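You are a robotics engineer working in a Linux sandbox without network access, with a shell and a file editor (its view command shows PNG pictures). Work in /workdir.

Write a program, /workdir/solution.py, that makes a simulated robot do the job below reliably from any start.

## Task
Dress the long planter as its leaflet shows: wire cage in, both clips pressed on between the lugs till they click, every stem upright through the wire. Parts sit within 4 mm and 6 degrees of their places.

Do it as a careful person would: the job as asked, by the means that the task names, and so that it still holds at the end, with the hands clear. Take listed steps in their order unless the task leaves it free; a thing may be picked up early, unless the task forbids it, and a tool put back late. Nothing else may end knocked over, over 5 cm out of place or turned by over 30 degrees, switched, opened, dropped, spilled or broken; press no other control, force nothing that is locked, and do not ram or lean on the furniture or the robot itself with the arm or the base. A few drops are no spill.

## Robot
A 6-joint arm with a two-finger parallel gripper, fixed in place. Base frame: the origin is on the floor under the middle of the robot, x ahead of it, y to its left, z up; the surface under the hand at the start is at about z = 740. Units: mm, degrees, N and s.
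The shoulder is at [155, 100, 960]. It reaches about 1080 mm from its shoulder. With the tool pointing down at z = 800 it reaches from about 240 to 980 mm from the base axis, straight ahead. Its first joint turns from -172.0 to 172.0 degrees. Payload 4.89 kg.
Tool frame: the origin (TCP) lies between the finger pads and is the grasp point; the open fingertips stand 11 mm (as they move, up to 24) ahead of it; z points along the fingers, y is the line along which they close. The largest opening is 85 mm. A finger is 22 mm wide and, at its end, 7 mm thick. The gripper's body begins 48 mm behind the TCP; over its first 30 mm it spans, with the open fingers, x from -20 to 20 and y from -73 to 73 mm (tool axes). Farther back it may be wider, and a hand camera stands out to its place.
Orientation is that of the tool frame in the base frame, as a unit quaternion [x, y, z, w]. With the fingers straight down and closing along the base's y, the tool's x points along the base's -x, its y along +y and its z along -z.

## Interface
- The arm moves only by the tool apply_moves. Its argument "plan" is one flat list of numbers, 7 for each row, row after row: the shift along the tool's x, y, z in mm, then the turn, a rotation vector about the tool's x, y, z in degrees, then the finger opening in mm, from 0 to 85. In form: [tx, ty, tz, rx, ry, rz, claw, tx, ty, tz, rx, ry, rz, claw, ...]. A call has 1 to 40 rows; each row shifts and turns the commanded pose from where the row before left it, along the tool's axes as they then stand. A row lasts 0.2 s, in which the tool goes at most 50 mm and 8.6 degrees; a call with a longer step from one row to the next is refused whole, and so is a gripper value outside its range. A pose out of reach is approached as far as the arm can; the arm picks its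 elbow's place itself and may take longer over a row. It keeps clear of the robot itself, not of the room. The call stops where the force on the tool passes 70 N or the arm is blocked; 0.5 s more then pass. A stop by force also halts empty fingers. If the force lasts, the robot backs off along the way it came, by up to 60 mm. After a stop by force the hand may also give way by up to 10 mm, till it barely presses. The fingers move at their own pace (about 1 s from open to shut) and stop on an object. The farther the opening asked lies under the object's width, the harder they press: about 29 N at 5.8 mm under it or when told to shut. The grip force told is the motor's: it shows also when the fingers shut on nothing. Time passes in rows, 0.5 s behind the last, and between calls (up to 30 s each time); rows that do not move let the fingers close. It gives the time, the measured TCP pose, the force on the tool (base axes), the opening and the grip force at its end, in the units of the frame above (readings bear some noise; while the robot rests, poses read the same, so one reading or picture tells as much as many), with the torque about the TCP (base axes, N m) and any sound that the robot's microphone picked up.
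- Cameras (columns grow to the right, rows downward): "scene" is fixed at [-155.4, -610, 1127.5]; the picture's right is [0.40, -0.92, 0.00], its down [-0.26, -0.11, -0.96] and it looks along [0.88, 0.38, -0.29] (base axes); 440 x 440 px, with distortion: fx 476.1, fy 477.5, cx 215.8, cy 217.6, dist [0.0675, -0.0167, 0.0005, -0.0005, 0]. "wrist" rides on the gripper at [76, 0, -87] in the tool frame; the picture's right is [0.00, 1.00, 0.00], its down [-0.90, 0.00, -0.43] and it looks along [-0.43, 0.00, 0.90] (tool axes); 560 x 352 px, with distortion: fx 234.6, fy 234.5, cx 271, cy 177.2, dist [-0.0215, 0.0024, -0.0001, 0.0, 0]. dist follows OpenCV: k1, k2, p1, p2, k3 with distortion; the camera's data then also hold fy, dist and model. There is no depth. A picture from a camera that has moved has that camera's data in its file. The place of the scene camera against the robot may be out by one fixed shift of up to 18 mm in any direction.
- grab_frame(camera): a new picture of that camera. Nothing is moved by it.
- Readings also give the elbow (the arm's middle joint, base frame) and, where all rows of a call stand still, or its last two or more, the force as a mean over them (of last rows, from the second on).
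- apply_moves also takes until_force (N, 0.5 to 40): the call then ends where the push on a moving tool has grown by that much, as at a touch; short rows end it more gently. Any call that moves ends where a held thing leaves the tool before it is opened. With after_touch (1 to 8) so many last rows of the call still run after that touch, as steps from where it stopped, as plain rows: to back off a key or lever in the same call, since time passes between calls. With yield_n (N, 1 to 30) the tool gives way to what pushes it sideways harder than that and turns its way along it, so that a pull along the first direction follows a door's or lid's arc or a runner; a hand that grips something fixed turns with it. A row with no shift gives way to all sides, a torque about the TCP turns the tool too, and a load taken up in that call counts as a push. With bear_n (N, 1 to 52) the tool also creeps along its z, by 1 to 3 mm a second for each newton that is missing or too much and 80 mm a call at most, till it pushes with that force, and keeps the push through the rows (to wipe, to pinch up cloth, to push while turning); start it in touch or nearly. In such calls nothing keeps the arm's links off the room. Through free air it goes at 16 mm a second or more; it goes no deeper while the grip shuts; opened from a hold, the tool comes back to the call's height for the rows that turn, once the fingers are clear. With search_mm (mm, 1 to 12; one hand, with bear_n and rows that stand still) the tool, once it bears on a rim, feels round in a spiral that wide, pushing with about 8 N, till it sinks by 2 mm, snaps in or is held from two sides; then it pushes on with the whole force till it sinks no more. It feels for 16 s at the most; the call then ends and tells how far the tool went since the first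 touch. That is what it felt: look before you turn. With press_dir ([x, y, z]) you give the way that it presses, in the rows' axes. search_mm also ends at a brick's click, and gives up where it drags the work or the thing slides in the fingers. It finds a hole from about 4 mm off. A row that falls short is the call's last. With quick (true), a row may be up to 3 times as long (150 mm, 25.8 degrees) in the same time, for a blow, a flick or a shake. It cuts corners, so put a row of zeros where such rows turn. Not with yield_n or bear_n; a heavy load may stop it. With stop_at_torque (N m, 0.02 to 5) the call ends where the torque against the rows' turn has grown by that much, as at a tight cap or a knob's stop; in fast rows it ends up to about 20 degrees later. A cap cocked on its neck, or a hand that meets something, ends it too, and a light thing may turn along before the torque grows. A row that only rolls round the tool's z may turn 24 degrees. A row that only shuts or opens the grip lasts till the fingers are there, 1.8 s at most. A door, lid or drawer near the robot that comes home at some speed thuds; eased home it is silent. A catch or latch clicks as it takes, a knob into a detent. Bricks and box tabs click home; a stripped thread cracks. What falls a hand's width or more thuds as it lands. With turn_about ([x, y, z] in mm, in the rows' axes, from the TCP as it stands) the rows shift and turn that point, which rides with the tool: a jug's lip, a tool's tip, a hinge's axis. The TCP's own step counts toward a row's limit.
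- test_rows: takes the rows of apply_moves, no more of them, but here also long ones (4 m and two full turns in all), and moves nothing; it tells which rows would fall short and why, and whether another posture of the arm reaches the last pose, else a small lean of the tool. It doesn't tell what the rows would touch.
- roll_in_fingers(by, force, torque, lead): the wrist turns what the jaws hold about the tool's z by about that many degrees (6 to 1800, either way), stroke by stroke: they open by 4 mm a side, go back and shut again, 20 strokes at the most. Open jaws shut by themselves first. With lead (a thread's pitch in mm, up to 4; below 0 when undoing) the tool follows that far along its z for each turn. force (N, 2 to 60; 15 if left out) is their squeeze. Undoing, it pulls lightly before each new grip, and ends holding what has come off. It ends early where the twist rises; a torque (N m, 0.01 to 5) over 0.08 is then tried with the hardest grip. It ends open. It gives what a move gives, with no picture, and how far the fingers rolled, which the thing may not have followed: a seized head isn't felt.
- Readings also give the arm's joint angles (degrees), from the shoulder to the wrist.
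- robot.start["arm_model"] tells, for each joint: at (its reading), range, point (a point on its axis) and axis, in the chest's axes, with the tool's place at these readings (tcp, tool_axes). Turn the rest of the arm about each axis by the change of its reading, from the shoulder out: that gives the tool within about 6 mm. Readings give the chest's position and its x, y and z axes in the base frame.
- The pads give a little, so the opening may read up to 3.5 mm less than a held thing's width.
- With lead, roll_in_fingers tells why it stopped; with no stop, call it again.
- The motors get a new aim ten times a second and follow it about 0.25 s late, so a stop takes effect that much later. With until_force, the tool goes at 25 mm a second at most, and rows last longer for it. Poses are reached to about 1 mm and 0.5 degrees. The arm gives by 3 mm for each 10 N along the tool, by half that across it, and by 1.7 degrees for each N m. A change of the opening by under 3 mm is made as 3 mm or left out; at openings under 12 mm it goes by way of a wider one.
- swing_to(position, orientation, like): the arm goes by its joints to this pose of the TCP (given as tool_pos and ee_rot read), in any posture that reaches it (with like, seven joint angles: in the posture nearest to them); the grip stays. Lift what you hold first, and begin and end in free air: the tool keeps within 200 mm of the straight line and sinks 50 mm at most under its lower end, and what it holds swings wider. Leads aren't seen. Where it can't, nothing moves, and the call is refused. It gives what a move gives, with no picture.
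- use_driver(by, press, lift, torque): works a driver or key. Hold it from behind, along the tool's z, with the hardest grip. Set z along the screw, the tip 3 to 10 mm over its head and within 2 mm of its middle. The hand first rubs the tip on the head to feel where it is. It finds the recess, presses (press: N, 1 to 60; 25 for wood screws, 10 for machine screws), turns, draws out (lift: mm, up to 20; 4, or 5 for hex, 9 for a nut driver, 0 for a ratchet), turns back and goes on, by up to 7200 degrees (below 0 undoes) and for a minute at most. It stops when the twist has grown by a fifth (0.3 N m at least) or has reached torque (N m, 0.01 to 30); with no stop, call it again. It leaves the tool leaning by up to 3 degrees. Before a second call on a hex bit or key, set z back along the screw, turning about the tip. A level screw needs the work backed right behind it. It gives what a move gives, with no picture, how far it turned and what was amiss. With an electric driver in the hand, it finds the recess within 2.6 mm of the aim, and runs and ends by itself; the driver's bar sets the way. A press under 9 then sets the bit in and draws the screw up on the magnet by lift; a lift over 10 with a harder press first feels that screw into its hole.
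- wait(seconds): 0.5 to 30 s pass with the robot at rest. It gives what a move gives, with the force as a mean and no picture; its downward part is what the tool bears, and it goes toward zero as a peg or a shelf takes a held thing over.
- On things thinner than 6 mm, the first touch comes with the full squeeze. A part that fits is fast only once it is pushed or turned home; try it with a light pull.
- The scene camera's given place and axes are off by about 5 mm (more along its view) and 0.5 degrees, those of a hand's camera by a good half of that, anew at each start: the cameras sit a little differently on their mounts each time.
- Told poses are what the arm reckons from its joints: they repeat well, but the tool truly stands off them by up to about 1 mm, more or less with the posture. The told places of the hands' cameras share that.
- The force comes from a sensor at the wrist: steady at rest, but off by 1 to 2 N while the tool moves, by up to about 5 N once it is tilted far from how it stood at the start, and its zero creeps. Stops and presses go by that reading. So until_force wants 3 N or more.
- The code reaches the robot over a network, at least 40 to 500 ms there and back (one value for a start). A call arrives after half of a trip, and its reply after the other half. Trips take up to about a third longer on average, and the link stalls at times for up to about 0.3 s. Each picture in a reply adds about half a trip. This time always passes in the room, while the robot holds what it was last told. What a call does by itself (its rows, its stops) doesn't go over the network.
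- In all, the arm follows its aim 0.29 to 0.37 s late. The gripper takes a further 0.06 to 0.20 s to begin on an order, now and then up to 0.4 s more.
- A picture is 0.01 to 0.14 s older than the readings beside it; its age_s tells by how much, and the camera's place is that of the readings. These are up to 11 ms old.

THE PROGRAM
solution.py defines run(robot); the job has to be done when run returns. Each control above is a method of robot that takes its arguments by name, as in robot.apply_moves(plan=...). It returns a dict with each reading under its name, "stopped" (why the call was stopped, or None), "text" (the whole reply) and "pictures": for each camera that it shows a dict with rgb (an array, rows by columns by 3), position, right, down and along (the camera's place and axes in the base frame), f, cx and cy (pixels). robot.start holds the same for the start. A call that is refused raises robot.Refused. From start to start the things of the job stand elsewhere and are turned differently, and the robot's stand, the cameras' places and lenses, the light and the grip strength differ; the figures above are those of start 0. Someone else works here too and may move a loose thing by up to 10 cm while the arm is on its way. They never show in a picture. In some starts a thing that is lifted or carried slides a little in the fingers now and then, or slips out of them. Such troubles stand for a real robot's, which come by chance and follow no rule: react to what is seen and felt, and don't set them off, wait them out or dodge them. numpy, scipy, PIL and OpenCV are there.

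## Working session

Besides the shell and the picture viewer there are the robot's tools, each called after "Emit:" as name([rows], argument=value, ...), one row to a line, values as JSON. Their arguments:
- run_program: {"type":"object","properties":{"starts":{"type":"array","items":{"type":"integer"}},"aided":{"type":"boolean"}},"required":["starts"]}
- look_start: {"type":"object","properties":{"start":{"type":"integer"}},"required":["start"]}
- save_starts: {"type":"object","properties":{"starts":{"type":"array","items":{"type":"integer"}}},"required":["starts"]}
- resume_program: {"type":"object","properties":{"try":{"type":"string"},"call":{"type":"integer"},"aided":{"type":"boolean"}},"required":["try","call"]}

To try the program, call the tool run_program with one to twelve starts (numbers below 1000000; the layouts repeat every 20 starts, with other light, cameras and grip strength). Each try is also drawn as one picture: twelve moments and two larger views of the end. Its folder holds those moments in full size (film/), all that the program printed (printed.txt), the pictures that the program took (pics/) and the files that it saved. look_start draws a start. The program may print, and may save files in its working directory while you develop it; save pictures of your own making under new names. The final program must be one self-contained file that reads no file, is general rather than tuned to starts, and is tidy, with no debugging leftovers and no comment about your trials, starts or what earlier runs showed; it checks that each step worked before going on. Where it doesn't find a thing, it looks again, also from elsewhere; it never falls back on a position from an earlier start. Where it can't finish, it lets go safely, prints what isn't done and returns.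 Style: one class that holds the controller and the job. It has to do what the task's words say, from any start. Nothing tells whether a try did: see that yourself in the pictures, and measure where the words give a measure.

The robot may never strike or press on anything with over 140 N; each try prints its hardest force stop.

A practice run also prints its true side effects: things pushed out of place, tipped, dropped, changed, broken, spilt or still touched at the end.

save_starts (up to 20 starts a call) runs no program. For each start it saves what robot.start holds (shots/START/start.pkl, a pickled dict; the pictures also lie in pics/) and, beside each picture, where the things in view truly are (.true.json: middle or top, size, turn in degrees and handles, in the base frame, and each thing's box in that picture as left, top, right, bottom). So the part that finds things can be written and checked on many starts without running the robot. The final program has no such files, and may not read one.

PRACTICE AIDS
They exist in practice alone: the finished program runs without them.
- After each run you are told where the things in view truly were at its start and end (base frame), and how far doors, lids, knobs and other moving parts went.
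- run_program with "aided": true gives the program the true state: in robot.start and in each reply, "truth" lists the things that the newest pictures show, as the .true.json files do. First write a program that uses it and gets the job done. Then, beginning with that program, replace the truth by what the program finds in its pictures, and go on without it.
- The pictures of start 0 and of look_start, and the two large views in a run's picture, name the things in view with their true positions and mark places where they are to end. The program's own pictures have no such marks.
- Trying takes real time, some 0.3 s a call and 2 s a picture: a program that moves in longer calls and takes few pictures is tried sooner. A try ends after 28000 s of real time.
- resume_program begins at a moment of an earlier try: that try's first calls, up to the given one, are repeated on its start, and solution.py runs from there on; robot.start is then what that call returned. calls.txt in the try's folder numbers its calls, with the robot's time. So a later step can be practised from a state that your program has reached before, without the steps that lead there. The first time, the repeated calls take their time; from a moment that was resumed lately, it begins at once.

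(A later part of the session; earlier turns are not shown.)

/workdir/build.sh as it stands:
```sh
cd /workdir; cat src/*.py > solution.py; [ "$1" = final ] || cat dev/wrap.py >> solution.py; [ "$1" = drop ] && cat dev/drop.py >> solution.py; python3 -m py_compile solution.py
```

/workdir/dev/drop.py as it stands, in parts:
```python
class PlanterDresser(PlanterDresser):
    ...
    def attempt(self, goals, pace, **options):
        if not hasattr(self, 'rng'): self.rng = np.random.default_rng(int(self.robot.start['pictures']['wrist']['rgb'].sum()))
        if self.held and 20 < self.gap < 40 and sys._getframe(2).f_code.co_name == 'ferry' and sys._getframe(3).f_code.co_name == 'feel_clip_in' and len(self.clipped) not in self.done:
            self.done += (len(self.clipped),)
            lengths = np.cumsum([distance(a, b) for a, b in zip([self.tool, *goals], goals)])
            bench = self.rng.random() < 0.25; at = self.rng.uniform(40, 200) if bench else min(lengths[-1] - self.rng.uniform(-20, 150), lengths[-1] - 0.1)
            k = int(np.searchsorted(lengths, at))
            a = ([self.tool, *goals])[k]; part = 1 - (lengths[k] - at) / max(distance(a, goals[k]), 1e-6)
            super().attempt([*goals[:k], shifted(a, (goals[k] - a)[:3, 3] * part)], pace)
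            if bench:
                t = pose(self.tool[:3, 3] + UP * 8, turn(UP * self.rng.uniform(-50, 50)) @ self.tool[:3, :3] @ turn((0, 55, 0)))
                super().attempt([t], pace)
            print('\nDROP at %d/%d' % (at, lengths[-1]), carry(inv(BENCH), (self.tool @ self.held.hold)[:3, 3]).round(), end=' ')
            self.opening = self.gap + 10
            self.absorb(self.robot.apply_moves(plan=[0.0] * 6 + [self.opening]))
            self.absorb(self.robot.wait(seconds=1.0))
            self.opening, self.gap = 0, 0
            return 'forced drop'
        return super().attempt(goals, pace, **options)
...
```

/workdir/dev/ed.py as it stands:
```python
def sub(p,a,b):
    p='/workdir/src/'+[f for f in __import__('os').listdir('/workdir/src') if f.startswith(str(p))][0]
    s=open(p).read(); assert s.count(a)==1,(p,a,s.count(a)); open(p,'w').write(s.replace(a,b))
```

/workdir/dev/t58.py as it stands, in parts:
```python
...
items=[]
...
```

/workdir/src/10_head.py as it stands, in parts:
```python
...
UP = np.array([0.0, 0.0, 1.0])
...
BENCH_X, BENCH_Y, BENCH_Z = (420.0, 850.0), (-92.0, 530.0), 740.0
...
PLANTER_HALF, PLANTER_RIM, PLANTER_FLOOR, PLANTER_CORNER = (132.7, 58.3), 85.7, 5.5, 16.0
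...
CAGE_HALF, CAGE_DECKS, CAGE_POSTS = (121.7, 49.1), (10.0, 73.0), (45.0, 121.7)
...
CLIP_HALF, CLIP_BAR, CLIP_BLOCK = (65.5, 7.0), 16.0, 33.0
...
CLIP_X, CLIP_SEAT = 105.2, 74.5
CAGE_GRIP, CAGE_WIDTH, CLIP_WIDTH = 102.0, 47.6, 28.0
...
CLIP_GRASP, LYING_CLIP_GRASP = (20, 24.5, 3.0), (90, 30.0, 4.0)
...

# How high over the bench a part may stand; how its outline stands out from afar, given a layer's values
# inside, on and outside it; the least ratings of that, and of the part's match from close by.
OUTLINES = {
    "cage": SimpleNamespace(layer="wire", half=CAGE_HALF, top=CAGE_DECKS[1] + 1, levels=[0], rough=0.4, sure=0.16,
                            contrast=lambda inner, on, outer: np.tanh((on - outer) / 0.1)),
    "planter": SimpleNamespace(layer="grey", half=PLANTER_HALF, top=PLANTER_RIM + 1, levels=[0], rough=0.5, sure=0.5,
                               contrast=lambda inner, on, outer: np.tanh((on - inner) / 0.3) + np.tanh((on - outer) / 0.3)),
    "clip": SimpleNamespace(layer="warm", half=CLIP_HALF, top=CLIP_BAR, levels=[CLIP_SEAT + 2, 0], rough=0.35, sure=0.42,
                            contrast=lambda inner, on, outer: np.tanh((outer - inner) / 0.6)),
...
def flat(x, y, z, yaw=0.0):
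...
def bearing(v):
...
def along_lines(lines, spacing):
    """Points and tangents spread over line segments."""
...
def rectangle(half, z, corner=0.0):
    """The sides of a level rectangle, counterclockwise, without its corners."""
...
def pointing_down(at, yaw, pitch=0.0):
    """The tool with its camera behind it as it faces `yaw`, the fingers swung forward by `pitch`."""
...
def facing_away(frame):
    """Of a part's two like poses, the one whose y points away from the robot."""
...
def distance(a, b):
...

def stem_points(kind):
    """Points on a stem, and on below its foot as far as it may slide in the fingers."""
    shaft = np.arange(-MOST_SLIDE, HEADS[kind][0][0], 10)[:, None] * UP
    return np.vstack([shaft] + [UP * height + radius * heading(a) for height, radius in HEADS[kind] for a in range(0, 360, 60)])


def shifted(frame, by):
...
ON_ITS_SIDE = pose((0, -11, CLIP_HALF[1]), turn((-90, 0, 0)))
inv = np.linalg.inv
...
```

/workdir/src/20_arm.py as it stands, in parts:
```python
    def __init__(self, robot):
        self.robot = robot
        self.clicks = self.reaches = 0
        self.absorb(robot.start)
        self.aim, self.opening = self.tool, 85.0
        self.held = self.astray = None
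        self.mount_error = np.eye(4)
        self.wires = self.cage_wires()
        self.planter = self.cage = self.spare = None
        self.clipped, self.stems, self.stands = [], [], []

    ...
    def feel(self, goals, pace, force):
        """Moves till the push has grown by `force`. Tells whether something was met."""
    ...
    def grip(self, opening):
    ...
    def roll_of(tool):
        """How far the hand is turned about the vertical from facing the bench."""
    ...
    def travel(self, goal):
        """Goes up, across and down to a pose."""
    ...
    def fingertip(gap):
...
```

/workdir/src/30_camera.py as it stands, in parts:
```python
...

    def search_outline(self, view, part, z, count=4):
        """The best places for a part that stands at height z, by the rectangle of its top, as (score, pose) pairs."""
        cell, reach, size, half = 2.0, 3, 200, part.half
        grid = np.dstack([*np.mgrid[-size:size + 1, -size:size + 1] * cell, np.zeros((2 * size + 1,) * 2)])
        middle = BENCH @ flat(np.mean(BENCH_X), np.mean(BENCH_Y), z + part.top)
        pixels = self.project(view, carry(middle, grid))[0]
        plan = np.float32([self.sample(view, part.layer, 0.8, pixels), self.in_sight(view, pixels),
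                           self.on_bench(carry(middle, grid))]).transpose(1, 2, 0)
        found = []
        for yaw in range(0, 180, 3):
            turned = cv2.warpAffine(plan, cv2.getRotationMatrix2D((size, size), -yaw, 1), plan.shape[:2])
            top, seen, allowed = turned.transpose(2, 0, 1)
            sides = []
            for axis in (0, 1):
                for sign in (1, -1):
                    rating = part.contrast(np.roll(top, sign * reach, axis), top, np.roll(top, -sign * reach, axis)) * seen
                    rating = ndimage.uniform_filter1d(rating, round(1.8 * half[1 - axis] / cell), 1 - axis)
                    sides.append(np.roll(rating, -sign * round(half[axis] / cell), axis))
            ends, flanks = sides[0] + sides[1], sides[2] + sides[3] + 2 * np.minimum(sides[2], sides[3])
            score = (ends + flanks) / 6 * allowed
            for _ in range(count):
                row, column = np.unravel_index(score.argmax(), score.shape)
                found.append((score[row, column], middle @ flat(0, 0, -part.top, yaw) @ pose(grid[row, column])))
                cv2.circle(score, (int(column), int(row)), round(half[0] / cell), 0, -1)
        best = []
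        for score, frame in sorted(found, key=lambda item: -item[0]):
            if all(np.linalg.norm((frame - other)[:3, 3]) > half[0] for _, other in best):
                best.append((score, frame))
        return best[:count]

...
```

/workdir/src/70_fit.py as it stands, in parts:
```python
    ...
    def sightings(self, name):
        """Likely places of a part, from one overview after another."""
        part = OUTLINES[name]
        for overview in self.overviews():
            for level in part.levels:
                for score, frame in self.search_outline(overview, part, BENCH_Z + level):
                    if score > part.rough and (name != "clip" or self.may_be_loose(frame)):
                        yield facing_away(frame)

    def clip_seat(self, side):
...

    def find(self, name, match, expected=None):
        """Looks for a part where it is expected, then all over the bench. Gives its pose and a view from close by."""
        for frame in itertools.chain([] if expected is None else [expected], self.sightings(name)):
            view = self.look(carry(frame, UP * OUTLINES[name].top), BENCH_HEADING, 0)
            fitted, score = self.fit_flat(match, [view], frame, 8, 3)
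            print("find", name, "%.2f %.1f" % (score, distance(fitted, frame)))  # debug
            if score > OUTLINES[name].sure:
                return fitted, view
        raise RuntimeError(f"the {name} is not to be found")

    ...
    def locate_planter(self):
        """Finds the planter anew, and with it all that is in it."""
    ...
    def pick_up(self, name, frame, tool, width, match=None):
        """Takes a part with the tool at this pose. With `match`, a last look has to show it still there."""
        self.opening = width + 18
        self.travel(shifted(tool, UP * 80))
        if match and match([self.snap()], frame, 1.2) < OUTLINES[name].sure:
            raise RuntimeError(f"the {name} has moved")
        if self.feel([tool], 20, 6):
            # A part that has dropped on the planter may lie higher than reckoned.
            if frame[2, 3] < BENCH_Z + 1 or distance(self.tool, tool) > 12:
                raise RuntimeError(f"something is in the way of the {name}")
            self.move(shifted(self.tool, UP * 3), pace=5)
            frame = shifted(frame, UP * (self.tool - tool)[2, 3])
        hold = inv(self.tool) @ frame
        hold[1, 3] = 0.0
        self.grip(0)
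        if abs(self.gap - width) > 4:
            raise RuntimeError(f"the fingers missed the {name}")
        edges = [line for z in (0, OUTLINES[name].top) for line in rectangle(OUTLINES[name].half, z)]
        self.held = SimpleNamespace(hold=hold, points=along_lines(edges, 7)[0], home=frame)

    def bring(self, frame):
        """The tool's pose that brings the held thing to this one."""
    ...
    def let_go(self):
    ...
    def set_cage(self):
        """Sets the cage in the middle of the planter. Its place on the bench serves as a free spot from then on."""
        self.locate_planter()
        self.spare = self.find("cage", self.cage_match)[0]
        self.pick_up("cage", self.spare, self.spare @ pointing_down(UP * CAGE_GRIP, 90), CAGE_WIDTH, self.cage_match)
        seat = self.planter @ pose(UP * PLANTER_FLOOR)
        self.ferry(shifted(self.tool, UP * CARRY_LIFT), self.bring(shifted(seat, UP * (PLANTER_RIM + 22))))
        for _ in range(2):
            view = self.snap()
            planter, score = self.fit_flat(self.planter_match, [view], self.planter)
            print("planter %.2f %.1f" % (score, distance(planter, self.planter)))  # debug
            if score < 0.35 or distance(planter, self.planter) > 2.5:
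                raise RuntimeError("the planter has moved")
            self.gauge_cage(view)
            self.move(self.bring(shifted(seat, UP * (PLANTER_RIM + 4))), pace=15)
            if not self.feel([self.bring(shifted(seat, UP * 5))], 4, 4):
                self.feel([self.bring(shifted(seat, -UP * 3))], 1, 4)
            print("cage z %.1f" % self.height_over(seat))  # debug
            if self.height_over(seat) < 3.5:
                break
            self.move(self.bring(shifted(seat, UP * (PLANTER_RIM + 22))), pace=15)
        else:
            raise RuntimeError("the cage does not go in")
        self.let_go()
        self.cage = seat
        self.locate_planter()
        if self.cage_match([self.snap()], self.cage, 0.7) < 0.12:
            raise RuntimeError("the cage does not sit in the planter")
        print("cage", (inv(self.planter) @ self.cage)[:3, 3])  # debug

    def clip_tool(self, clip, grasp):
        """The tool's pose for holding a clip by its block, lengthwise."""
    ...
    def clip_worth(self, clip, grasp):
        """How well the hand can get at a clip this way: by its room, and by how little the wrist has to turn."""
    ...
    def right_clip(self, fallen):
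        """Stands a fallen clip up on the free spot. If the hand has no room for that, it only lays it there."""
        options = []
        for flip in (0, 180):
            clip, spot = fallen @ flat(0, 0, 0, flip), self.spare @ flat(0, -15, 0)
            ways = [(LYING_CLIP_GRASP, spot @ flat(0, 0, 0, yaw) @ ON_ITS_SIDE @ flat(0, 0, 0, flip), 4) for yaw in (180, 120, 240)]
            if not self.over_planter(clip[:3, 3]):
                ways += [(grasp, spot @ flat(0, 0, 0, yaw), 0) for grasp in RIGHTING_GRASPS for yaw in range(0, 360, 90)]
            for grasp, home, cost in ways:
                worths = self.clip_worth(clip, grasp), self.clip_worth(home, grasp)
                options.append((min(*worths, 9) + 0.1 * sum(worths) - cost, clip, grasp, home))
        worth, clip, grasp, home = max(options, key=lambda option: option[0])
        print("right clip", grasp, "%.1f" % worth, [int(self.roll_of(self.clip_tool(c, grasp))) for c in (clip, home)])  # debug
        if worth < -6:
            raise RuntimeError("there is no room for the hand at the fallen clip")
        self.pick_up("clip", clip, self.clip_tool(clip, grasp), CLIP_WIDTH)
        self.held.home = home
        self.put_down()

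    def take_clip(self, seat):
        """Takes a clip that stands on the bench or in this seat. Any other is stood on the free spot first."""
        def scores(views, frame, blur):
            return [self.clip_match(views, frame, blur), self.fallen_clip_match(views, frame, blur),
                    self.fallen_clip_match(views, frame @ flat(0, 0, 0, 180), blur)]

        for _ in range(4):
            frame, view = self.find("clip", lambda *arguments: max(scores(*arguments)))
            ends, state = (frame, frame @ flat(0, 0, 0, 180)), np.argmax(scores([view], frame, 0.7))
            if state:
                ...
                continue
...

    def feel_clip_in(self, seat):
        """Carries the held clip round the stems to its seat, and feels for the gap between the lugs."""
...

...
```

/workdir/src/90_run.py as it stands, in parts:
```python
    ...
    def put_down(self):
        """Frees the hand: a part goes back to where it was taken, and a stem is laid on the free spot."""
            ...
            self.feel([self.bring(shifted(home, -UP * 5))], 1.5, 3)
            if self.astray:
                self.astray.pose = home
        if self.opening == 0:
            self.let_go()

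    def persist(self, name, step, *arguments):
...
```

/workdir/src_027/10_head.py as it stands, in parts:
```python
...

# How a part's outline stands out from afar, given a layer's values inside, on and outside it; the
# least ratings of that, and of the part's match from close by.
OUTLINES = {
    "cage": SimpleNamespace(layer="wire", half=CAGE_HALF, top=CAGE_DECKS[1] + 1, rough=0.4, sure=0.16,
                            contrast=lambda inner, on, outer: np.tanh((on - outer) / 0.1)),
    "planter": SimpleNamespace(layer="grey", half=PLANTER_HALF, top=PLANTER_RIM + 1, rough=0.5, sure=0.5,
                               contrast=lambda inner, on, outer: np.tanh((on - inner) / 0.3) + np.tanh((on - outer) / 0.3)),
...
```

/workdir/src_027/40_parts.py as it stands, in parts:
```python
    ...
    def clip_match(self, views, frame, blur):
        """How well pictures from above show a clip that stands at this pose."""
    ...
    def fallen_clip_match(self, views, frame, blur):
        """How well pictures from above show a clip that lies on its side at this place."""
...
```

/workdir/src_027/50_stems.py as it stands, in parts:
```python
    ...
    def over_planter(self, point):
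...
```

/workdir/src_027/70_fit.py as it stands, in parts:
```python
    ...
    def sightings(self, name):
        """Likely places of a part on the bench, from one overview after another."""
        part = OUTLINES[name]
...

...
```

```bash
cd /workdir; cat > /tmp/e.py <<'E'
exec(open('/workdir/dev/ed.py').read())
import re
s=open('/workdir/src/70_fit.py').read()
a=s.index('            for level in part.levels:'); b=s.index('    def find(self')
s=s[:a]+'''            for score, frame in self.search_outline(overview, part):
                if score > part.rough and (name != "clip" or not self.over_planter(frame[:3, 3])):
                    yield facing_away(frame)

'''+s[b:]
a=s.index('            # A part that has dropped on the planter may'); b=s.index('        hold = inv(self.tool) @ frame')
s=s[:a]+'            raise RuntimeError(f"something is in the way of the {name}")\n'+s[b:]
a=s.index('    def take_clip(self'); b=s.index('    def feel_clip_in')
s=s[:a]+'''    def retrieve_clip(self, lost):
        """Feels for a clip where it dropped on the planter. Takes it across its bar, whichever way up, to the free spot."""
        clip = flat(*lost[:2, 3], BENCH_Z + CLIP_SEAT, bearing(lost[:3, 0]))
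        height = PLANTER_RIM + 1 - CLIP_SEAT + self.fingertip(2 * CLIP_HALF[1])
        tool = min((clip @ pointing_down(UP * height, yaw) for yaw in (0, 180)), key=lambda tool: abs(self.roll_of(tool)))
        self.opening = 56
        self.travel(shifted(tool, UP * 80))
        self.feel([tool], 10, 5)
        self.grip(0)
        self.held = SimpleNamespace(hold=inv(tool) @ clip, points=part_points("clip"), home=self.spare @ flat(0, -15, 0))
        if self.roll_of(self.bring(self.held.home)) * self.roll_of(tool) < 0:
            self.held.home = self.held.home @ flat(0, 0, 0, 180)
        print("retrieve", self.gap)  # debug
        self.put_down()

    def take_clip(self):
        """Takes a clip from the side that leaves the hand more room. One that has fallen over is stood up first."""
        def scores(views, frame, blur):
            return [self.clip_match(views, frame, blur), self.fallen_clip_match(views, frame, blur),
                    self.fallen_clip_match(views, frame @ flat(0, 0, 0, 180), blur)]

        for _ in range(3):
            frame, view = self.find("clip", lambda *arguments: max(scores(*arguments)))
            ends, state = (frame, frame @ flat(0, 0, 0, 180)), np.argmax(scores([view], frame, 0.7))
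            if state == 0:
                clip = max(ends, key=lambda end: self.clip_worth(end, CLIP_GRASP))
                return self.pick_up("clip", clip, self.clip_tool(clip, CLIP_GRASP), CLIP_WIDTH, self.clip_match)
            self.right_clip(ends[state - 1] @ ON_ITS_SIDE)
        raise RuntimeError("the clip does not stay upright")

'''+s[b:]
open('/workdir/src/70_fit.py','w').write(s)
sub(70,'''        edges = [line for z in (0, OUTLINES[name].top) for line in rectangle(OUTLINES[name].half, z)]
        self.held = SimpleNamespace(hold=hold, points=along_lines(edges, 7)[0], home=frame)''','''        self.held = SimpleNamespace(hold=hold, points=part_points(name), home=frame)''')
sub(10,'''def stem_points(kind):''','''def part_points(name):
    """Points round the top and the bottom of a part."""
    return along_lines([line for z in (0, OUTLINES[name].top) for line in rectangle(OUTLINES[name].half, z)], 7)[0]


def stem_points(kind):''')
sub(70,'''            if not self.over_planter(clip[:3, 3]):
                ways += [(grasp''','''            ways += [(grasp''')
sub(70,'''        self.locate_planter()
        seat, clicks = self.clip_seat(side), self.clicks
        self.take_clip(seat)
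        if distance(self.held.home, seat) > 5:
            self.feel_clip_in(seat)
        for force in (28, 40):
            if self.clicks == clicks:
                self.feel([shifted(self.tool, -UP * 20)], 1, force)
''','''        if self.dropped is not None and self.over_planter(self.dropped[:3, 3]):
            self.retrieve_clip(self.dropped)
        self.dropped = None
        self.locate_planter()
        self.take_clip()
        seat, clicks = self.planter @ flat(side * CLIP_X, 0, CLIP_SEAT, -90 * side), self.clicks
        self.feel_clip_in(seat)
        for force in (28, 40):
            if self.clicks == clicks:
                self.attempt([shifted(self.tool, -UP * 20)], 1, until_force=force)
''')
sub(70,'''        self.let_go()
        self.cage = seat
''','''        self.let_go()
        self.cage, self.dropped = seat, None
''')
sub(90,'''            if self.astray:
                self.astray.pose = home
''','''            if self.astray:
                self.astray.pose = home
        elif self.held:
            self.dropped = self.tool @ self.held.hold
''')
sub(10,'self.held = self.astray = None','self.held = self.astray = self.dropped = None')
sub(10,'''# How high over the bench a part may stand; how its outline stands out from afar, given a layer's values
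# inside, on and outside it; the least ratings of that, and of the part's match from close by.''','''# How a part's outline stands out from afar, given a layer's values inside, on and outside it; the
# least ratings of that, and of the part's match from close by.''')
sub(10,'top=CAGE_DECKS[1] + 1, levels=[0], rough','top=CAGE_DECKS[1] + 1, rough')
sub(10,'top=PLANTER_RIM + 1, levels=[0], rough','top=PLANTER_RIM + 1, rough')
sub(10,'levels=[CLIP_SEAT + 2, 0], ','')
sub(30,'''part, z, count=4):
        """The best places for a part that stands at height z, by the rectangle''','''part, count=4):
        """The best places for a part on the bench, by the rectangle''')
sub(30,'z + part.top)','BENCH_Z + part.top)')
sub(70,'"""Likely places of a part, from','"""Likely places of a part on the bench, from')
s=open('/workdir/dev/drop.py').read()
s=s.replace("bench = self.rng.random() < 0.25","bench = self.rng.random() < 0.2").replace("uniform(-20, 150)","uniform(-30, 110)")
open('/workdir/dev/drop.py','w').write(s)
E
python3 /tmp/e.py; sed -i 's/^CAP = .*/CAP = 230/' dev/wrap.py; sh build.sh drop; sed -n '/def right_clip/,/def retrieve/p;/def feel_clip_in/,$p' src/70_fit.py
```

```text
    def right_clip(self, fallen):
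        """Stands a fallen clip up on the free spot. If the hand has no room for that, it only lays it there."""
        options = []
        for flip in (0, 180):
            clip, spot = fallen @ flat(0, 0, 0, flip), self.spare @ flat(0, -15, 0)
            ways = [(LYING_CLIP_GRASP, spot @ flat(0, 0, 0, yaw) @ ON_ITS_SIDE @ flat(0, 0, 0, flip), 4) for yaw in (180, 120, 240)]
            ways += [(grasp, spot @ flat(0, 0, 0, yaw), 0) for grasp in RIGHTING_GRASPS for yaw in range(0, 360, 90)]
            for grasp, home, cost in ways:
                worths = self.clip_worth(clip, grasp), self.clip_worth(home, grasp)
                options.append((min(*worths, 9) + 0.1 * sum(worths) - cost, clip, grasp, home))
        worth, clip, grasp, home = max(options, key=lambda option: option[0])
        print("right clip", grasp, "%.1f" % worth, [int(self.roll_of(self.clip_tool(c, grasp))) for c in (clip, home)])  # debug
        if worth < -6:
            raise RuntimeError("there is no room for the hand at the fallen clip")
        self.pick_up("clip", clip, self.clip_tool(clip, grasp), CLIP_WIDTH)
        self.held.home = home
        self.put_down()

    def retrieve_clip(self, lost):
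    def feel_clip_in(self, seat):
        """Carries the held clip round the stems to its seat, and feels for the gap between the lugs."""
        to_free_spot = BENCH[:3, 1] * (BENCH[:3, 1] @ (self.spare - self.tool)[:3, 3])
        lifted = shifted(self.tool, UP * CARRY_LIFT)
        self.ferry(lifted, shifted(lifted, to_free_spot), self.bring(shifted(seat, UP * 30)))
        if not self.cage_in_place([self.snap()]):
            raise RuntimeError("the planter has moved")
        for x, y in sorted(itertools.product((0, 1.2, -1.2, 2.4, -2.4), repeat=2), key=np.linalg.norm)[:21]:
            if self.feel([self.bring(seat @ pose((x, y, 16)))], 10, 6):
                break
            self.feel([self.bring(seat @ pose((x, y, -3)))], 1, 4)
            print("(%g,%g) %.1f" % (x, y, self.height_over(seat)), end=" ")  # debug
            if self.height_over(seat) < 7.5:
                return
        raise RuntimeError("the clip does not go in between the lugs")

    def set_clip(self, side):
        """Sets a clip between its lugs and presses it home."""
        if self.dropped is not None and self.over_planter(self.dropped[:3, 3]):
            self.retrieve_clip(self.dropped)
        self.dropped = None
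        self.locate_planter()
        self.take_clip()
        seat, clicks = self.planter @ flat(side * CLIP_X, 0, CLIP_SEAT, -90 * side), self.clicks
        self.feel_clip_in(seat)
        for force in (28, 40):
            if self.clicks == clicks:
                self.attempt([shifted(self.tool, -UP * 20)], 1, until_force=force)
                print("pressed", self.clicks - clicks, "%.1f" % self.height_over(seat), np.array(self.reply["force"]))  # debug
        # A clip that resists a light pull is home, though its click was not heard.
        pressed = self.tool
        if self.clicks == clicks:
            if not self.feel([shifted(pressed, UP * 20)], 1, 3):
                raise RuntimeError("the clip does not click")
            self.move(pressed, pace=2)
        self.let_go()
        self.clipped.append(side)Traceback (most recent call last):
  File "/tmp/e.py", line 86, in <module>
    sub(10,'self.held = self.astray = None','self.held = self.astray = self.dropped = None')
    ~~~^^^^^^^^^^^^^^^^^^^^^^^^^^^^^^^^^^^^^^^^^^^^^^^^^^^^^^^^^^^^^^^^^^^^^^^^^^^^^^^^^^^^^
  File "<string>", line 3, in sub
AssertionError: ('/workdir/src/10_head.py', 'self.held = self.astray = None', 0)
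```

```bash
cd /workdir; python3 - <<'E'
s=open('/tmp/e.py').read()
s="exec(open('/workdir/dev/ed.py').read())\n"+s[s.index("sub(10,'self.held = self.astray = None'"):].replace("sub(10,'self.held = self.astray","sub(20,'self.held = self.astray",1)
exec(s)
E
sh build.sh drop; grep -n "levels\|dropped" src/*.py; grep -n "bench = " dev/drop.py | cut -c1-200
```

```text
src/20_arm.py:6:        self.held = self.astray = self.dropped = None
src/70_fit.py:126:        self.cage, self.dropped = seat, None
src/70_fit.py:162:        """Feels for a clip where it dropped on the planter. Takes it across its bar, whichever way up, to the free spot."""
src/70_fit.py:209:        if self.dropped is not None and self.over_planter(self.dropped[:3, 3]):
src/70_fit.py:210:            self.retrieve_clip(self.dropped)
src/70_fit.py:211:        self.dropped = None
src/90_run.py:13:            self.dropped = self.tool @ self.held.hold
9:            bench = self.rng.random() < 0.2; at = self.rng.uniform(40, 200) if bench else min(lengths[-1] - self.rng.uniform(-30, 110), lengths[-1] - 0.1)
```

Emit:
run_program(starts=[73,74,75,76,77,79,80,81])

```text
start 73: the program ran to its end; ended at 498 s after 211 calls; force stops 0; side effects: none; picture: runs/029_start73/film.png
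truly, at the start (base frame, mm): long planter middle [612.0, -322.0, 783.0], turned -134.0 degrees; wire cage middle [505.0, -199.0, 790.0], turned -138.0 degrees; tall pink dahlia middle [752.0, -101.0, 845.0], turned -140.0 degrees; tall orange ranunculus middle [793.0, -150.0, 833.0], turned -140.0 degrees; tall orange ranunculus middle [411.0, -470.0, 833.0], turned -136.0 degrees; tall green sprig middle [836.0, -202.0, 845.0], turned -140.0 degrees; tall green sprig middle [458.0, -518.0, 845.0], turned -136.0 degrees; short white ranunculus middle [803.0, -255.0, 819.0], turned -140.0 degrees; short white ranunculus middle [515.0, -489.0, 819.0], turned -136.0 degrees; short white ranunculus middle [766.0, -210.0, 819.0], turned -140.0 degrees; short white ranunculus middle [475.0, -448.0, 819.0], turned -136.0 degrees; short red rose middle [729.0, -165.0, 813.0], turned -140.0 degrees; short red rose middle [434.0, -406.0, 813.0], turned -136.0 degrees; short red rose middle [691.0, -121.0, 813.0], turned -140.0 degrees; short red rose middle [393.0, -364.0, 813.0], turned -136.0 degrees; rim clip middle [659.0, -44.0, 756.0], turned -40.0 degrees
truly, at the end (base frame, mm): long planter middle [612.0, -322.0, 783.0], turned -134.0 degrees; wire cage middle [613.0, -321.0, 796.0], turned -133.0 degrees; tall pink dahlia middle [772.0, -102.0, 866.0], turned -142.0 degrees; tall orange ranunculus middle [800.0, -149.0, 833.0], turned -143.0 degrees; tall orange ranunculus middle [411.0, -470.0, 833.0], turned -136.0 degrees; tall green sprig middle [842.0, -203.0, 846.0], turned -141.0 degrees; tall green sprig middle [458.0, -518.0, 845.0], turned -136.0 degrees; short white ranunculus middle [805.0, -258.0, 819.0], turned -142.0 degrees; short white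 ranunculus middle [515.0, -489.0, 819.0], turned -136.0 degrees; short white ranunculus middle [771.0, -214.0, 819.0], turned -143.0 degrees; short white ranunculus middle [475.0, -448.0, 819.0], turned -136.0 degrees; short red rose middle [734.0, -165.0, 813.0], turned -143.0 degrees; short red rose middle [434.0, -406.0, 813.0], turned -136.0 degrees; short red rose middle [700.0, -117.0, 813.0], turned -142.0 degrees; short red rose middle [393.0, -364.0, 813.0], turned -136.0 degrees; rim clip middle [685.0, -246.0, 831.0], turned 46.0 degrees
CAP 211 calls 497.9 cpu 72 real 496

start 74: the program ran to its end; ended at 485 s after 230 calls; force stops 0; side effects: none; picture: runs/029_start74/film.png
truly, at the start (base frame, mm): long planter middle [648.0, -320.0, 783.0], turned -142.0 degrees; wire cage middle [512.0, -204.0, 790.0], turned -134.0 degrees; tall pink dahlia middle [747.0, -71.0, 845.0], turned -138.0 degrees; tall orange ranunculus middle [790.0, -119.0, 833.0], turned -138.0 degrees; tall orange ranunculus middle [456.0, -497.0, 833.0], turned -140.0 degrees; tall green sprig middle [836.0, -170.0, 845.0], turned -138.0 degrees; tall green sprig middle [500.0, -548.0, 845.0], turned -140.0 degrees; short white ranunculus middle [804.0, -223.0, 819.0], turned -138.0 degrees; short white ranunculus middle [558.0, -523.0, 819.0], turned -140.0 degrees; short white ranunculus middle [765.0, -180.0, 819.0], turned -138.0 degrees; short white ranunculus middle [521.0, -479.0, 819.0], turned -140.0 degrees; short red rose middle [727.0, -137.0, 813.0], turned -138.0 degrees; short red rose middle [483.0, -435.0, 813.0], turned -140.0 degrees; short red rose middle [688.0, -94.0, 813.0], turned -138.0 degrees; short red rose middle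 [445.0, -390.0, 813.0], turned -140.0 degrees; rim clip middle [630.0, -30.0, 756.0], turned -33.0 degrees
truly, at the end (base frame, mm): long planter middle [648.0, -320.0, 783.0], turned -142.0 degrees; wire cage middle [648.0, -319.0, 796.0], turned -142.0 degrees; tall pink dahlia middle [747.0, -71.0, 845.0], turned -138.0 degrees; tall orange ranunculus middle [790.0, -119.0, 833.0], turned -138.0 degrees; tall orange ranunculus middle [456.0, -497.0, 833.0], turned -140.0 degrees; tall green sprig middle [836.0, -170.0, 845.0], turned -138.0 degrees; tall green sprig middle [500.0, -548.0, 845.0], turned -140.0 degrees; short white ranunculus middle [804.0, -223.0, 819.0], turned -138.0 degrees; short white ranunculus middle [558.0, -523.0, 819.0], turned -140.0 degrees; short white ranunculus middle [765.0, -180.0, 819.0], turned -138.0 degrees; short white ranunculus middle [521.0, -479.0, 819.0], turned -140.0 degrees; short red rose middle [727.0, -137.0, 813.0], turned -138.0 degrees; short red rose middle [483.0, -435.0, 813.0], turned -140.0 degrees; short red rose middle [688.0, -94.0, 813.0], turned -138.0 degrees; short red rose middle [445.0, -390.0, 813.0], turned -140.0 degrees; rim clip middle [583.0, -366.0, 835.0], turned 45.0 degrees
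CAP 230 calls 485.1 cpu 81 real 493

start 75: the program ran to its end; ended at 421 s after 160 calls; force stops 0; side effects: none; picture: runs/029_start75/film.png
truly, at the start (base frame, mm): long planter middle [624.0, -302.0, 783.0], turned -130.0 degrees; wire cage middle [518.0, -195.0, 790.0], turned -138.0 degrees; tall pink dahlia middle [734.0, -69.0, 845.0], turned -129.0 degrees; tall orange ranunculus middle [784.0, -109.0, 833.0], turned -129.0 degrees; tall orange ranunculus middle [429.0, -490.0, 833.0], turned -130.0 degrees; tall green sprig middle [837.0, -152.0, 845.0], turned -129.0 degrees; tall green sprig middle [481.0, -533.0, 845.0], turned -130.0 degrees; short white ranunculus middle [814.0, -210.0, 819.0], turned -129.0 degrees; short white ranunculus middle [535.0, -499.0, 819.0], turned -130.0 degrees; short white ranunculus middle [769.0, -174.0, 819.0], turned -129.0 degrees; short white ranunculus middle [490.0, -462.0, 819.0], turned -130.0 degrees; short red rose middle [724.0, -137.0, 813.0], turned -129.0 degrees; short red rose middle [446.0, -424.0, 813.0], turned -130.0 degrees; short red rose middle [679.0, -100.0, 813.0], turned -129.0 degrees; short red rose middle [401.0, -387.0, 813.0], turned -130.0 degrees; rim clip middle [655.0, -17.0, 756.0], turned -52.0 degrees
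truly, at the end (base frame, mm): long planter middle [624.0, -302.0, 783.0], turned -130.0 degrees; wire cage middle [623.0, -303.0, 796.0], turned -130.0 degrees; tall pink dahlia middle [734.0, -69.0, 845.0], turned -129.0 degrees; tall orange ranunculus middle [784.0, -109.0, 833.0], turned -129.0 degrees; tall orange ranunculus middle [429.0, -490.0, 833.0], turned -130.0 degrees; tall green sprig middle [837.0, -152.0, 845.0], turned -129.0 degrees; tall green sprig middle [481.0, -533.0, 845.0], turned -130.0 degrees; short white ranunculus middle [814.0, -210.0, 819.0], turned -129.0 degrees; short white ranunculus middle [535.0, -499.0, 819.0], turned -130.0 degrees; short white ranunculus middle [769.0, -174.0, 819.0], turned -129.0 degrees; short white ranunculus middle [490.0, -462.0, 819.0], turned -130.0 degrees; short red rose middle [724.0, -137.0, 813.0], turned -129.0 degrees; short red rose middle [446.0, -424.0, 813.0], turned -130.0 degrees; short red rose middle [679.0, -100.0, 813.0], turned -129.0 degrees; short red rose middle [401.0, -387.0, 813.0], turned -130.0 degrees; rim clip middle [557.0, -365.0, 829.0], turned 48.0 degrees
Not done: the first clip; the second clip; finding the planter; all stems. 160 calls 420.6 cpu 48 real 380

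start 76: the program ran to its end; ended at 250 s after 116 calls; force stops 0; side effects: none; picture: runs/029_start76/film.png
truly, at the start (base frame, mm): long planter middle [634.0, -311.0, 783.0], turned -130.0 degrees; wire cage middle [504.0, -195.0, 790.0], turned -131.0 degrees; tall pink dahlia middle [780.0, -78.0, 845.0], turned -136.0 degrees; tall orange ranunculus middle [824.0, -124.0, 833.0], turned -136.0 degrees; tall orange ranunculus middle [468.0, -529.0, 833.0], turned -134.0 degrees; tall green sprig middle [871.0, -173.0, 845.0], turned -136.0 degrees; tall green sprig middle [517.0, -576.0, 845.0], turned -134.0 degrees; short white ranunculus middle [842.0, -228.0, 819.0], turned -136.0 degrees; short white ranunculus middle [573.0, -545.0, 819.0], turned -134.0 degrees; short white ranunculus middle [802.0, -186.0, 819.0], turned -136.0 degrees; short white ranunculus middle [531.0, -505.0, 819.0], turned -134.0 degrees; short red rose middle [761.0, -144.0, 813.0], turned -136.0 degrees; short red rose middle [489.0, -465.0, 813.0], turned -134.0 degrees; short red rose middle [721.0, -103.0, 813.0], turned -136.0 degrees; short red rose middle [447.0, -425.0, 813.0], turned -134.0 degrees; rim clip middle [638.0, -1.0, 756.0], turned -44.0 degrees
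truly, at the end (base frame, mm): long planter middle [634.0, -311.0, 783.0], turned -130.0 degrees; wire cage middle [635.0, -310.0, 796.0], turned -130.0 degrees; tall pink dahlia middle [780.0, -78.0, 845.0], turned -136.0 degrees; tall orange ranunculus middle [824.0, -124.0, 833.0], turned -136.0 degrees; tall orange ranunculus middle [468.0, -529.0, 833.0], turned -134.0 degrees; tall green sprig middle [871.0, -173.0, 845.0], turned -136.0 degrees; tall green sprig middle [517.0, -576.0, 845.0], turned -134.0 degrees; short white ranunculus middle [842.0, -228.0, 819.0], turned -136.0 degrees; short white ranunculus middle [573.0, -545.0, 819.0], turned -134.0 degrees; short white ranunculus middle [802.0, -186.0, 819.0], turned -136.0 degrees; short white ranunculus middle [531.0, -505.0, 819.0], turned -134.0 degrees; short red rose middle [761.0, -144.0, 813.0], turned -136.0 degrees; short red rose middle [489.0, -465.0, 813.0], turned -134.0 degrees; short red rose middle [721.0, -103.0, 813.0], turned -136.0 degrees; short red rose middle [447.0, -425.0, 813.0], turned -134.0 degrees; rim clip middle [486.0, -188.0, 747.0], turned 18.0 degrees
Not done: the first clip; the second clip; finding the planter; all stems. 116 calls 250.5 cpu 52 real 289

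start 77: the program ran to its end; ended at 367 s after 168 calls; force stops 0; side effects: none; picture: runs/029_start77/film.png
truly, at the start (base frame, mm): long planter middle [656.0, -317.0, 783.0], turned -134.0 degrees; wire cage middle [497.0, -195.0, 790.0], turned -135.0 degrees; tall pink dahlia middle [724.0, -42.0, 845.0], turned -138.0 degrees; tall orange ranunculus middle [767.0, -89.0, 833.0], turned -138.0 degrees; tall orange ranunculus middle [423.0, -481.0, 833.0], turned -129.0 degrees; tall green sprig middle [813.0, -140.0, 845.0], turned -138.0 degrees; tall green sprig middle [476.0, -524.0, 845.0], turned -129.0 degrees; short white ranunculus middle [782.0, -193.0, 819.0], turned -138.0 degrees; short white ranunculus middle [529.0, -489.0, 819.0], turned -129.0 degrees; short white ranunculus middle [743.0, -151.0, 819.0], turned -138.0 degrees; short white ranunculus middle [484.0, -452.0, 819.0], turned -129.0 degrees; short red rose middle [704.0, -107.0, 813.0], turned -138.0 degrees; short red rose middle [439.0, -415.0, 813.0], turned -129.0 degrees; short red rose middle [665.0, -64.0, 813.0], turned -138.0 degrees; short red rose middle [394.0, -379.0, 813.0], turned -129.0 degrees; rim clip middle [629.0, -7.0, 756.0], turned -44.0 degrees
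truly, at the end (base frame, mm): long planter middle [656.0, -317.0, 783.0], turned -134.0 degrees; wire cage middle [656.0, -317.0, 796.0], turned -134.0 degrees; tall pink dahlia middle [724.0, -42.0, 845.0], turned -138.0 degrees; tall orange ranunculus middle [767.0, -89.0, 833.0], turned -138.0 degrees; tall orange ranunculus middle [423.0, -481.0, 833.0], turned -129.0 degrees; tall green sprig middle [813.0, -140.0, 845.0], turned -138.0 degrees; tall green sprig middle [476.0, -524.0, 845.0], turned -129.0 degrees; short white ranunculus middle [782.0, -193.0, 819.0], turned -138.0 degrees; short white ranunculus middle [529.0, -489.0, 819.0], turned -129.0 degrees; short white ranunculus middle [743.0, -151.0, 819.0], turned -138.0 degrees; short white ranunculus middle [484.0, -452.0, 819.0], turned -129.0 degrees; short red rose middle [704.0, -107.0, 813.0], turned -138.0 degrees; short red rose middle [439.0, -415.0, 813.0], turned -129.0 degrees; short red rose middle [665.0, -64.0, 813.0], turned -138.0 degrees; short red rose middle [394.0, -379.0, 813.0], turned -129.0 degrees; rim clip middle [583.0, -393.0, 831.0], turned -133.0 degrees
Not done: the second clip; finding the planter; all stems. 168 calls 367.0 cpu 57 real 361

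start 79: the program ran to its end; ended at 353 s after 160 calls; force stops 0; side effects: none; picture: runs/029_start79/film.png
truly, at the start (base frame, mm): long planter middle [618.0, -306.0, 783.0], turned -131.0 degrees; wire cage middle [500.0, -194.0, 790.0], turned -135.0 degrees; tall pink dahlia middle [760.0, -104.0, 845.0], turned -136.0 degrees; tall orange ranunculus middle [804.0, -151.0, 833.0], turned -136.0 degrees; tall orange ranunculus middle [401.0, -467.0, 833.0], turned -132.0 degrees; tall green sprig middle [852.0, -200.0, 845.0], turned -136.0 degrees; tall green sprig middle [451.0, -512.0, 845.0], turned -132.0 degrees; short white ranunculus middle [822.0, -254.0, 819.0], turned -136.0 degrees; short white ranunculus middle [506.0, -479.0, 819.0], turned -132.0 degrees; short white ranunculus middle [782.0, -213.0, 819.0], turned -136.0 degrees; short white ranunculus middle [462.0, -441.0, 819.0], turned -131.0 degrees; short red rose middle [742.0, -170.0, 813.0], turned -136.0 degrees; short red rose middle [419.0, -402.0, 813.0], turned -132.0 degrees; short red rose middle [701.0, -129.0, 813.0], turned -136.0 degrees; short red rose middle [375.0, -364.0, 813.0], turned -132.0 degrees; rim clip middle [685.0, -56.0, 756.0], turned -61.0 degrees
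truly, at the end (base frame, mm): long planter middle [618.0, -306.0, 783.0], turned -131.0 degrees; wire cage middle [618.0, -306.0, 796.0], turned -131.0 degrees; tall pink dahlia middle [760.0, -104.0, 845.0], turned -136.0 degrees; tall orange ranunculus middle [804.0, -151.0, 833.0], turned -136.0 degrees; tall orange ranunculus middle [401.0, -467.0, 833.0], turned -132.0 degrees; tall green sprig middle [852.0, -200.0, 845.0], turned -136.0 degrees; tall green sprig middle [451.0, -512.0, 845.0], turned -132.0 degrees; short white ranunculus middle [822.0, -254.0, 819.0], turned -136.0 degrees; short white ranunculus middle [506.0, -479.0, 819.0], turned -132.0 degrees; short white ranunculus middle [782.0, -213.0, 819.0], turned -136.0 degrees; short white ranunculus middle [462.0, -441.0, 819.0], turned -131.0 degrees; short red rose middle [742.0, -170.0, 813.0], turned -136.0 degrees; short red rose middle [419.0, -402.0, 813.0], turned -132.0 degrees; short red rose middle [701.0, -129.0, 813.0], turned -136.0 degrees; short red rose middle [375.0, -364.0, 813.0], turned -132.0 degrees; rim clip middle [552.0, -361.0, 829.0], turned 45.0 degrees
Not done: the first clip; the second clip; finding the planter; all stems. 160 calls 352.9 cpu 48 real 347

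start 80: the program ran to its end; ended at 557 s after 230 calls; force stops 0; side effects: none; picture: runs/029_start80/film.png
truly, at the start (base frame, mm): long planter middle [653.0, -328.0, 783.0], turned -149.0 degrees; wire cage middle [509.0, -208.0, 790.0], turned -135.0 degrees; tall pink dahlia middle [722.0, -39.0, 845.0], turned -136.0 degrees; tall orange ranunculus middle [767.0, -86.0, 833.0], turned -136.0 degrees; tall orange ranunculus middle [429.0, -480.0, 833.0], turned -137.0 degrees; tall green sprig middle [814.0, -135.0, 845.0], turned -136.0 degrees; tall green sprig middle [476.0, -530.0, 845.0], turned -137.0 degrees; short white ranunculus middle [785.0, -189.0, 819.0], turned -136.0 degrees; short white ranunculus middle [533.0, -502.0, 819.0], turned -137.0 degrees; short white ranunculus middle [744.0, -148.0, 819.0], turned -136.0 degrees; short white ranunculus middle [493.0, -459.0, 819.0], turned -137.0 degrees; short red rose middle [704.0, -105.0, 813.0], turned -136.0 degrees; short red rose middle [453.0, -417.0, 813.0], turned -137.0 degrees; short red rose middle [663.0, -64.0, 813.0], turned -136.0 degrees; short red rose middle [414.0, -375.0, 813.0], turned -137.0 degrees; rim clip middle [626.0, -17.0, 756.0], turned -42.0 degrees
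truly, at the end (base frame, mm): long planter middle [653.0, -328.0, 783.0], turned -149.0 degrees; wire cage middle [654.0, -327.0, 796.0], turned -149.0 degrees; tall pink dahlia middle [722.0, -39.0, 845.0], turned -136.0 degrees; tall orange ranunculus middle [767.0, -86.0, 833.0], turned -136.0 degrees; tall orange ranunculus middle [429.0, -480.0, 833.0], turned -137.0 degrees; tall green sprig middle [814.0, -135.0, 845.0], turned -136.0 degrees; tall green sprig middle [476.0, -530.0, 845.0], turned -137.0 degrees; short white ranunculus middle [785.0, -189.0, 819.0], turned -136.0 degrees; short white ranunculus middle [533.0, -502.0, 819.0], turned -137.0 degrees; short white ranunculus middle [744.0, -148.0, 819.0], turned -136.0 degrees; short white ranunculus middle [493.0, -459.0, 819.0], turned -137.0 degrees; short red rose middle [704.0, -105.0, 813.0], turned -136.0 degrees; short red rose middle [453.0, -417.0, 813.0], turned -137.0 degrees; short red rose middle [663.0, -64.0, 813.0], turned -136.0 degrees; short red rose middle [414.0, -375.0, 813.0], turned -137.0 degrees; rim clip middle [585.0, -362.0, 831.0], turned 37.0 degrees
CAP 230 calls 556.6 cpu 100 real 537

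start 81: the program ran to its end; ended at 469 s after 230 calls; force stops 0; side effects: none; picture: runs/029_start81/film.png
truly, at the start (base frame, mm): long planter middle [635.0, -335.0, 783.0], turned -127.0 degrees; wire cage middle [516.0, -211.0, 790.0], turned -126.0 degrees; tall pink dahlia middle [726.0, -76.0, 845.0], turned -138.0 degrees; tall orange ranunculus middle [769.0, -124.0, 833.0], turned -138.0 degrees; tall orange ranunculus middle [439.0, -499.0, 833.0], turned -140.0 degrees; tall green sprig middle [815.0, -174.0, 845.0], turned -138.0 degrees; tall green sprig middle [482.0, -551.0, 845.0], turned -140.0 degrees; short white ranunculus middle [783.0, -228.0, 819.0], turned -138.0 degrees; short white ranunculus middle [541.0, -526.0, 819.0], turned -140.0 degrees; short white ranunculus middle [745.0, -185.0, 819.0], turned -138.0 degrees; short white ranunculus middle [504.0, -482.0, 819.0], turned -140.0 degrees; short red rose middle [706.0, -141.0, 813.0], turned -138.0 degrees; short red rose middle [467.0, -437.0, 813.0], turned -140.0 degrees; short red rose middle [667.0, -98.0, 813.0], turned -138.0 degrees; short red rose middle [429.0, -393.0, 813.0], turned -140.0 degrees; rim clip middle [646.0, -34.0, 756.0], turned -32.0 degrees
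truly, at the end (base frame, mm): long planter middle [635.0, -335.0, 783.0], turned -127.0 degrees; wire cage middle [636.0, -334.0, 796.0], turned -127.0 degrees; tall pink dahlia middle [726.0, -76.0, 845.0], turned -138.0 degrees; tall orange ranunculus middle [769.0, -124.0, 833.0], turned -138.0 degrees; tall orange ranunculus middle [439.0, -499.0, 833.0], turned -140.0 degrees; tall green sprig middle [815.0, -174.0, 845.0], turned -138.0 degrees; tall green sprig middle [482.0, -551.0, 845.0], turned -140.0 degrees; short white ranunculus middle [783.0, -228.0, 819.0], turned -138.0 degrees; short white ranunculus middle [541.0, -526.0, 819.0], turned -140.0 degrees; short white ranunculus middle [745.0, -185.0, 819.0], turned -138.0 degrees; short white ranunculus middle [504.0, -482.0, 819.0], turned -140.0 degrees; short red rose middle [706.0, -141.0, 813.0], turned -138.0 degrees; short red rose middle [467.0, -437.0, 813.0], turned -140.0 degrees; short red rose middle [667.0, -98.0, 813.0], turned -138.0 degrees; short red rose middle [429.0, -393.0, 813.0], turned -140.0 degrees; rim clip middle [467.0, -338.0, 747.0], turned 42.0 degrees
CAP 230 calls 469.3 cpu 114 real 514
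```

```bash
cd /workdir; sed -i 's/\[:1100\]/[:800]/; s/x\[:230\]/x[:150]/; s/^show(items.*//' dev/t58.py; python3 dev/t58.py 029_start7{3,4,5,6,7,9} 029_start8{0,1}
```

```text
== 029_start73
DROP at 60/540 [461. 411. 797.] 1st: 
P 0.77 0.2 | 0.69 5.0
[0.58 0.7 0.74] (0,0) 1.2 pressed 1 -0.6 [0.1 0.2 0.4]
P 0.77 0.1 | 0.63 2.3
right clip (90, 30.0, 4.0) 6.7 [25, 116] | 0.25 14.4 | 0.37 2.6 | 0.08 8.9 | 0.10 2.3 | 0.37 3.0 | 0.28 23.2 | 0.27 8.7 | 0.28 2.3 | 0.50 3.9
right clip (-60, 28.0, 0.3) 10.6 [-63, 86] | 0.61 0.9
DROP at 93/330 [464. 198. 804.] 2nd: 
P 0.76 0.2 | 0.55 2.3
right clip (90, 30.0, 4.0) 6.7 [29, 116] | 0.24 9.7 | 0.49 5.9
right clip (-60, 28.0, 0.3) 10.6 [-63, 86] | 0.63 0.3
2nd: the clip has moved
P 0.77 0.2 | 0.61 0.5
2nd: the clip has moved
P 0.77 0.2 | 0.64 2.3
[0.56 0.9 0.51] (0,0) 5.0 pressed 1 3.1 [0.2 0.5 4.6]
P 0.81 0.3
CAP
== 029_start74
DROP at 532/533 [672. 130. 846.] 1st: 
retrieve 0.0
P 0.72 0.3 | 0.62 5.3
[0.38 0.6 0.63] 1st: the clip does not go in between the lugs
P 0.71 0.2 | 0.62 3.2
[0.38 0.8 0.58] 1st: the clip does not go in between the lugs
P 0.70 0.4 | 0.62 3.0
[0.38 0.8 0.54] 1st: the clip does not go in between the lugs
P 0.72 0.3 | 0.62 3.1
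[0.38 0.6 0.66] 1st: the clip does not go in between the lugs
P 0.70 0.2 | 0.63 3.5
[0.37 0.5 0.53] (0,0) 14.4 (0,1.2) 14.6 (0,-1.2) 15.7 (1.2,0) 0.8 pressed 1 -2.1 [ 2.4 -0.4  1.4]
P 0.71 0.1 | 0.15 8.1 | 0.19 10.7 | 0.07 7.4 | 0.12 12.8 | 0.31 3.7 | 0.21 2.5 | 0.16 12.5 | 0.29 6.1
2nd: the clip is not to be found
P 0.71 0.1 | 0.16 8.3 | 0.31 1.4 | 0.35 4.5 | 0.06 10.5 | 0.18 18.7 | 0.07 5.8 | 0.36 12.7 | 0.21 2.5 | 0.09 13.2 | 0.18 16.2
2nd: the clip is not to be foun
== 029_start75
DROP at 542/555 [655. 130. 847.] 1st: 
retrieve 0.0
P 0.70 0.2 | 0.60 3.9
[0.38 0.1 0.69] 1st: the clip does not go in between the lugs
P 0.69 0.4 | 0.60 4.2
[0.38 0.5 0.69] 1st: the clip does not go in between the lugs
P 0.69 0.1 | 0.61 4.6
[0.38 0.6 0.69] 1st: the clip does not go in between the lugs
P 0.70 0.2 | 0.61 3.8
[0.39 0.4 0.71] 1st: the clip does not go in between the lugs
P 0.70 0.2 | 0.61 4.2
[0.40 0.4 0.66] 1st: the clip does not go in between the lugs
Not done: 1st; 2nd; finding the planter; all stems.
== 029_start76
DROP at 467/572 [585. 160. 846.] 1st: 
P 0.79 0.3 | 0.64 0.8
right clip (90, 30.0, 4.0) 6.7 [-35, -116] | 0.67 3.7
1st: the clip has moved
P 0.79 0.1 | 0.66 2.1
1st: the clip has moved
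P 0.79 0.2 | 0.68 1.9
1st: the clip has moved
P 0.79 0.3 | 0.67 2.2
1st: the clip has moved
P 0.78 0.2 | 0.67 3.7
1st: the clip has moved
Not done: 1st; 2nd; finding the planter; all stems.
== 029_start77
DROP at 577/577 [692. 135. 844.] 1st: 
retrieve 14.0
P 0.78 0.1 | 0.67 2.0
[0.58 0.1 0.76] (0,0) 0.9 pressed 1 -0.4 [-0.4  0.7  3.4]
P 0.77 0.2 | 0.65 4.6
DROP at 489/583 [617. 301. 865.] 2nd: 
P 0.76 0.2 | 0.48 2.5
right clip (90, 30.0, 4.0) 6.6 [105, 119] | 0.44 1.8
2nd: the fingers missed the clip
P 0.76 0.1 | 0.47 4.5
2nd: the clip has moved
P 0.76 0.2 | 0.44 0.9
2nd: the clip has moved
P 0.77 0.2 | 0.45 4.6
2nd: the fingers missed the clip
P 0.77 0.4 | 0.45 4.3
2nd: the clip has moved
Not done: 2nd; finding the planter; all stems.
== 029_start79
DROP at 522/540 [656. 120. 854.] 1st: 
retrieve 0.0
P 0.74 0.6 | 0.70 4.2
[0.43 0.3 0.62] 1st: the clip does not go in between the lugs
P 0.75 0.1 | 0.69 3.4
[0.43 0.1 0.65] 1st: the clip does not go in between the lugs
P 0.77 0.2 | 0.69 6.0
[0.42 0.3 0.61] 1st: the clip does not go in between the lugs
P 0.78 0.1 | 0.68 3.6
[0.43 0.3 0.60] 1st: the clip does not go in between the lugs
P 0.77 0.1 | 0.68 5.2
[0.43 0.4 0.62] 1st: the clip does not go in between the lugs
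Not done: 1st; 2nd; finding the planter; all stems.
== 029_start80
DROP at 551/551 [669. 129. 845.] 1st: 
retrieve 0.0
P 0.69 0.3 | 0.62 5.3
[0.43 0.8 0.60] (0,0) 9.4 (0,1.2) 0.7 pressed 1 -2.4 [ 0.8 -1.1  2. ]
P 0.71 0.2 | 0.33 8.5 | 0.14 11.9 | 0.05 11.4 | 0.06 4.4 | 0.33 8.7 | 0.31 1.6 | 0.07 21.9 | 0.18 14.1 | 0.20 12.2
2nd: the clip is not to be found
P 0.71 0.2 | 0.32 2.1 | 0.13 9.6 | 0.05 11.9 | 0.06 9.2 | 0.31 1.1 | 0.19 14.2
2nd: the clip is not to be found
P 0.69 0.1 | 0.31 5.7 | 0.04 2.9 | 0.05 6.8 | 0.31 2.8 | 0.08 17.9 | 0.20 10.7 | 0.08 12.1
2nd: the clip is not to be found
P 0.70 0.3 | 0.32 8.5 | 0.09 7.0 | 0.04 9.7 | 0.05 7.5 | 0.31 1.8 | 0.39 20.5 | 0.08 4.8
2nd: the clip is not to be found
P 0.70 0.3 | 0.31 1.8 | 0.04 10.1 | 0.06 4.8 | 0.31 1.5 | 0.19 12.3 | 0.08 10.9
2nd: the clip is not to be found
P 0.70 0.2 | 0.32 7.6 | 0.14 9.3 | 0.
== 029_start81
DROP at 487/583 [633. 142. 866.] 1st: 
P 0.64 0.4 | 0.53 3.7
[0.41 0.4 0.63] (0,0) 7.1 pressed 1 0.4 [-2.7 -0.1  3.2]
P 0.65 0.3 | 0.39 3.4 | 0.19 5.0 | 0.35 6.2 | 0.08 16.9 | 0.38 6.0 | 0.18 9.2 | 0.03 6.7 | 0.35 9.9 | 0.38 3.7 | 0.18 9.4 | 0.34 3.8 | 0.37 4.2 | 0.30
2nd: the clip is not to be found
P 0.64 0.3 | 0.37 4.5 | 0.19 5.1 | 0.35 7.1 | 0.07 4.6 | 0.38 4.3 | 0.17 8.5 | 0.01 8.2 | 0.32 4.7 | 0.37 2.5 | 0.19 10.8 | 0.34 2.5 | 0.35 0.8 | 0.36
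2nd: the clip is not to be found
P 0.65 0.1 | 0.39 4.2 | 0.14 10.0 | 0.08 5.6 | 0.34 9.3 | 0.40 4.9 | 0.27 18.2 | 0.01 4.6 | 0.35 6.8 | 0.39 3.9 | 0.19 17.8 | 0.35 2.9 | 0.33 4.3 | 0.
2nd: the clip is not to be found
P 0.65 0.2 | 0.38 3.9 | 0.19 7.1 | 0.36 1.0 | 0.32 9.5 | 0.39 5.6
CAP
```

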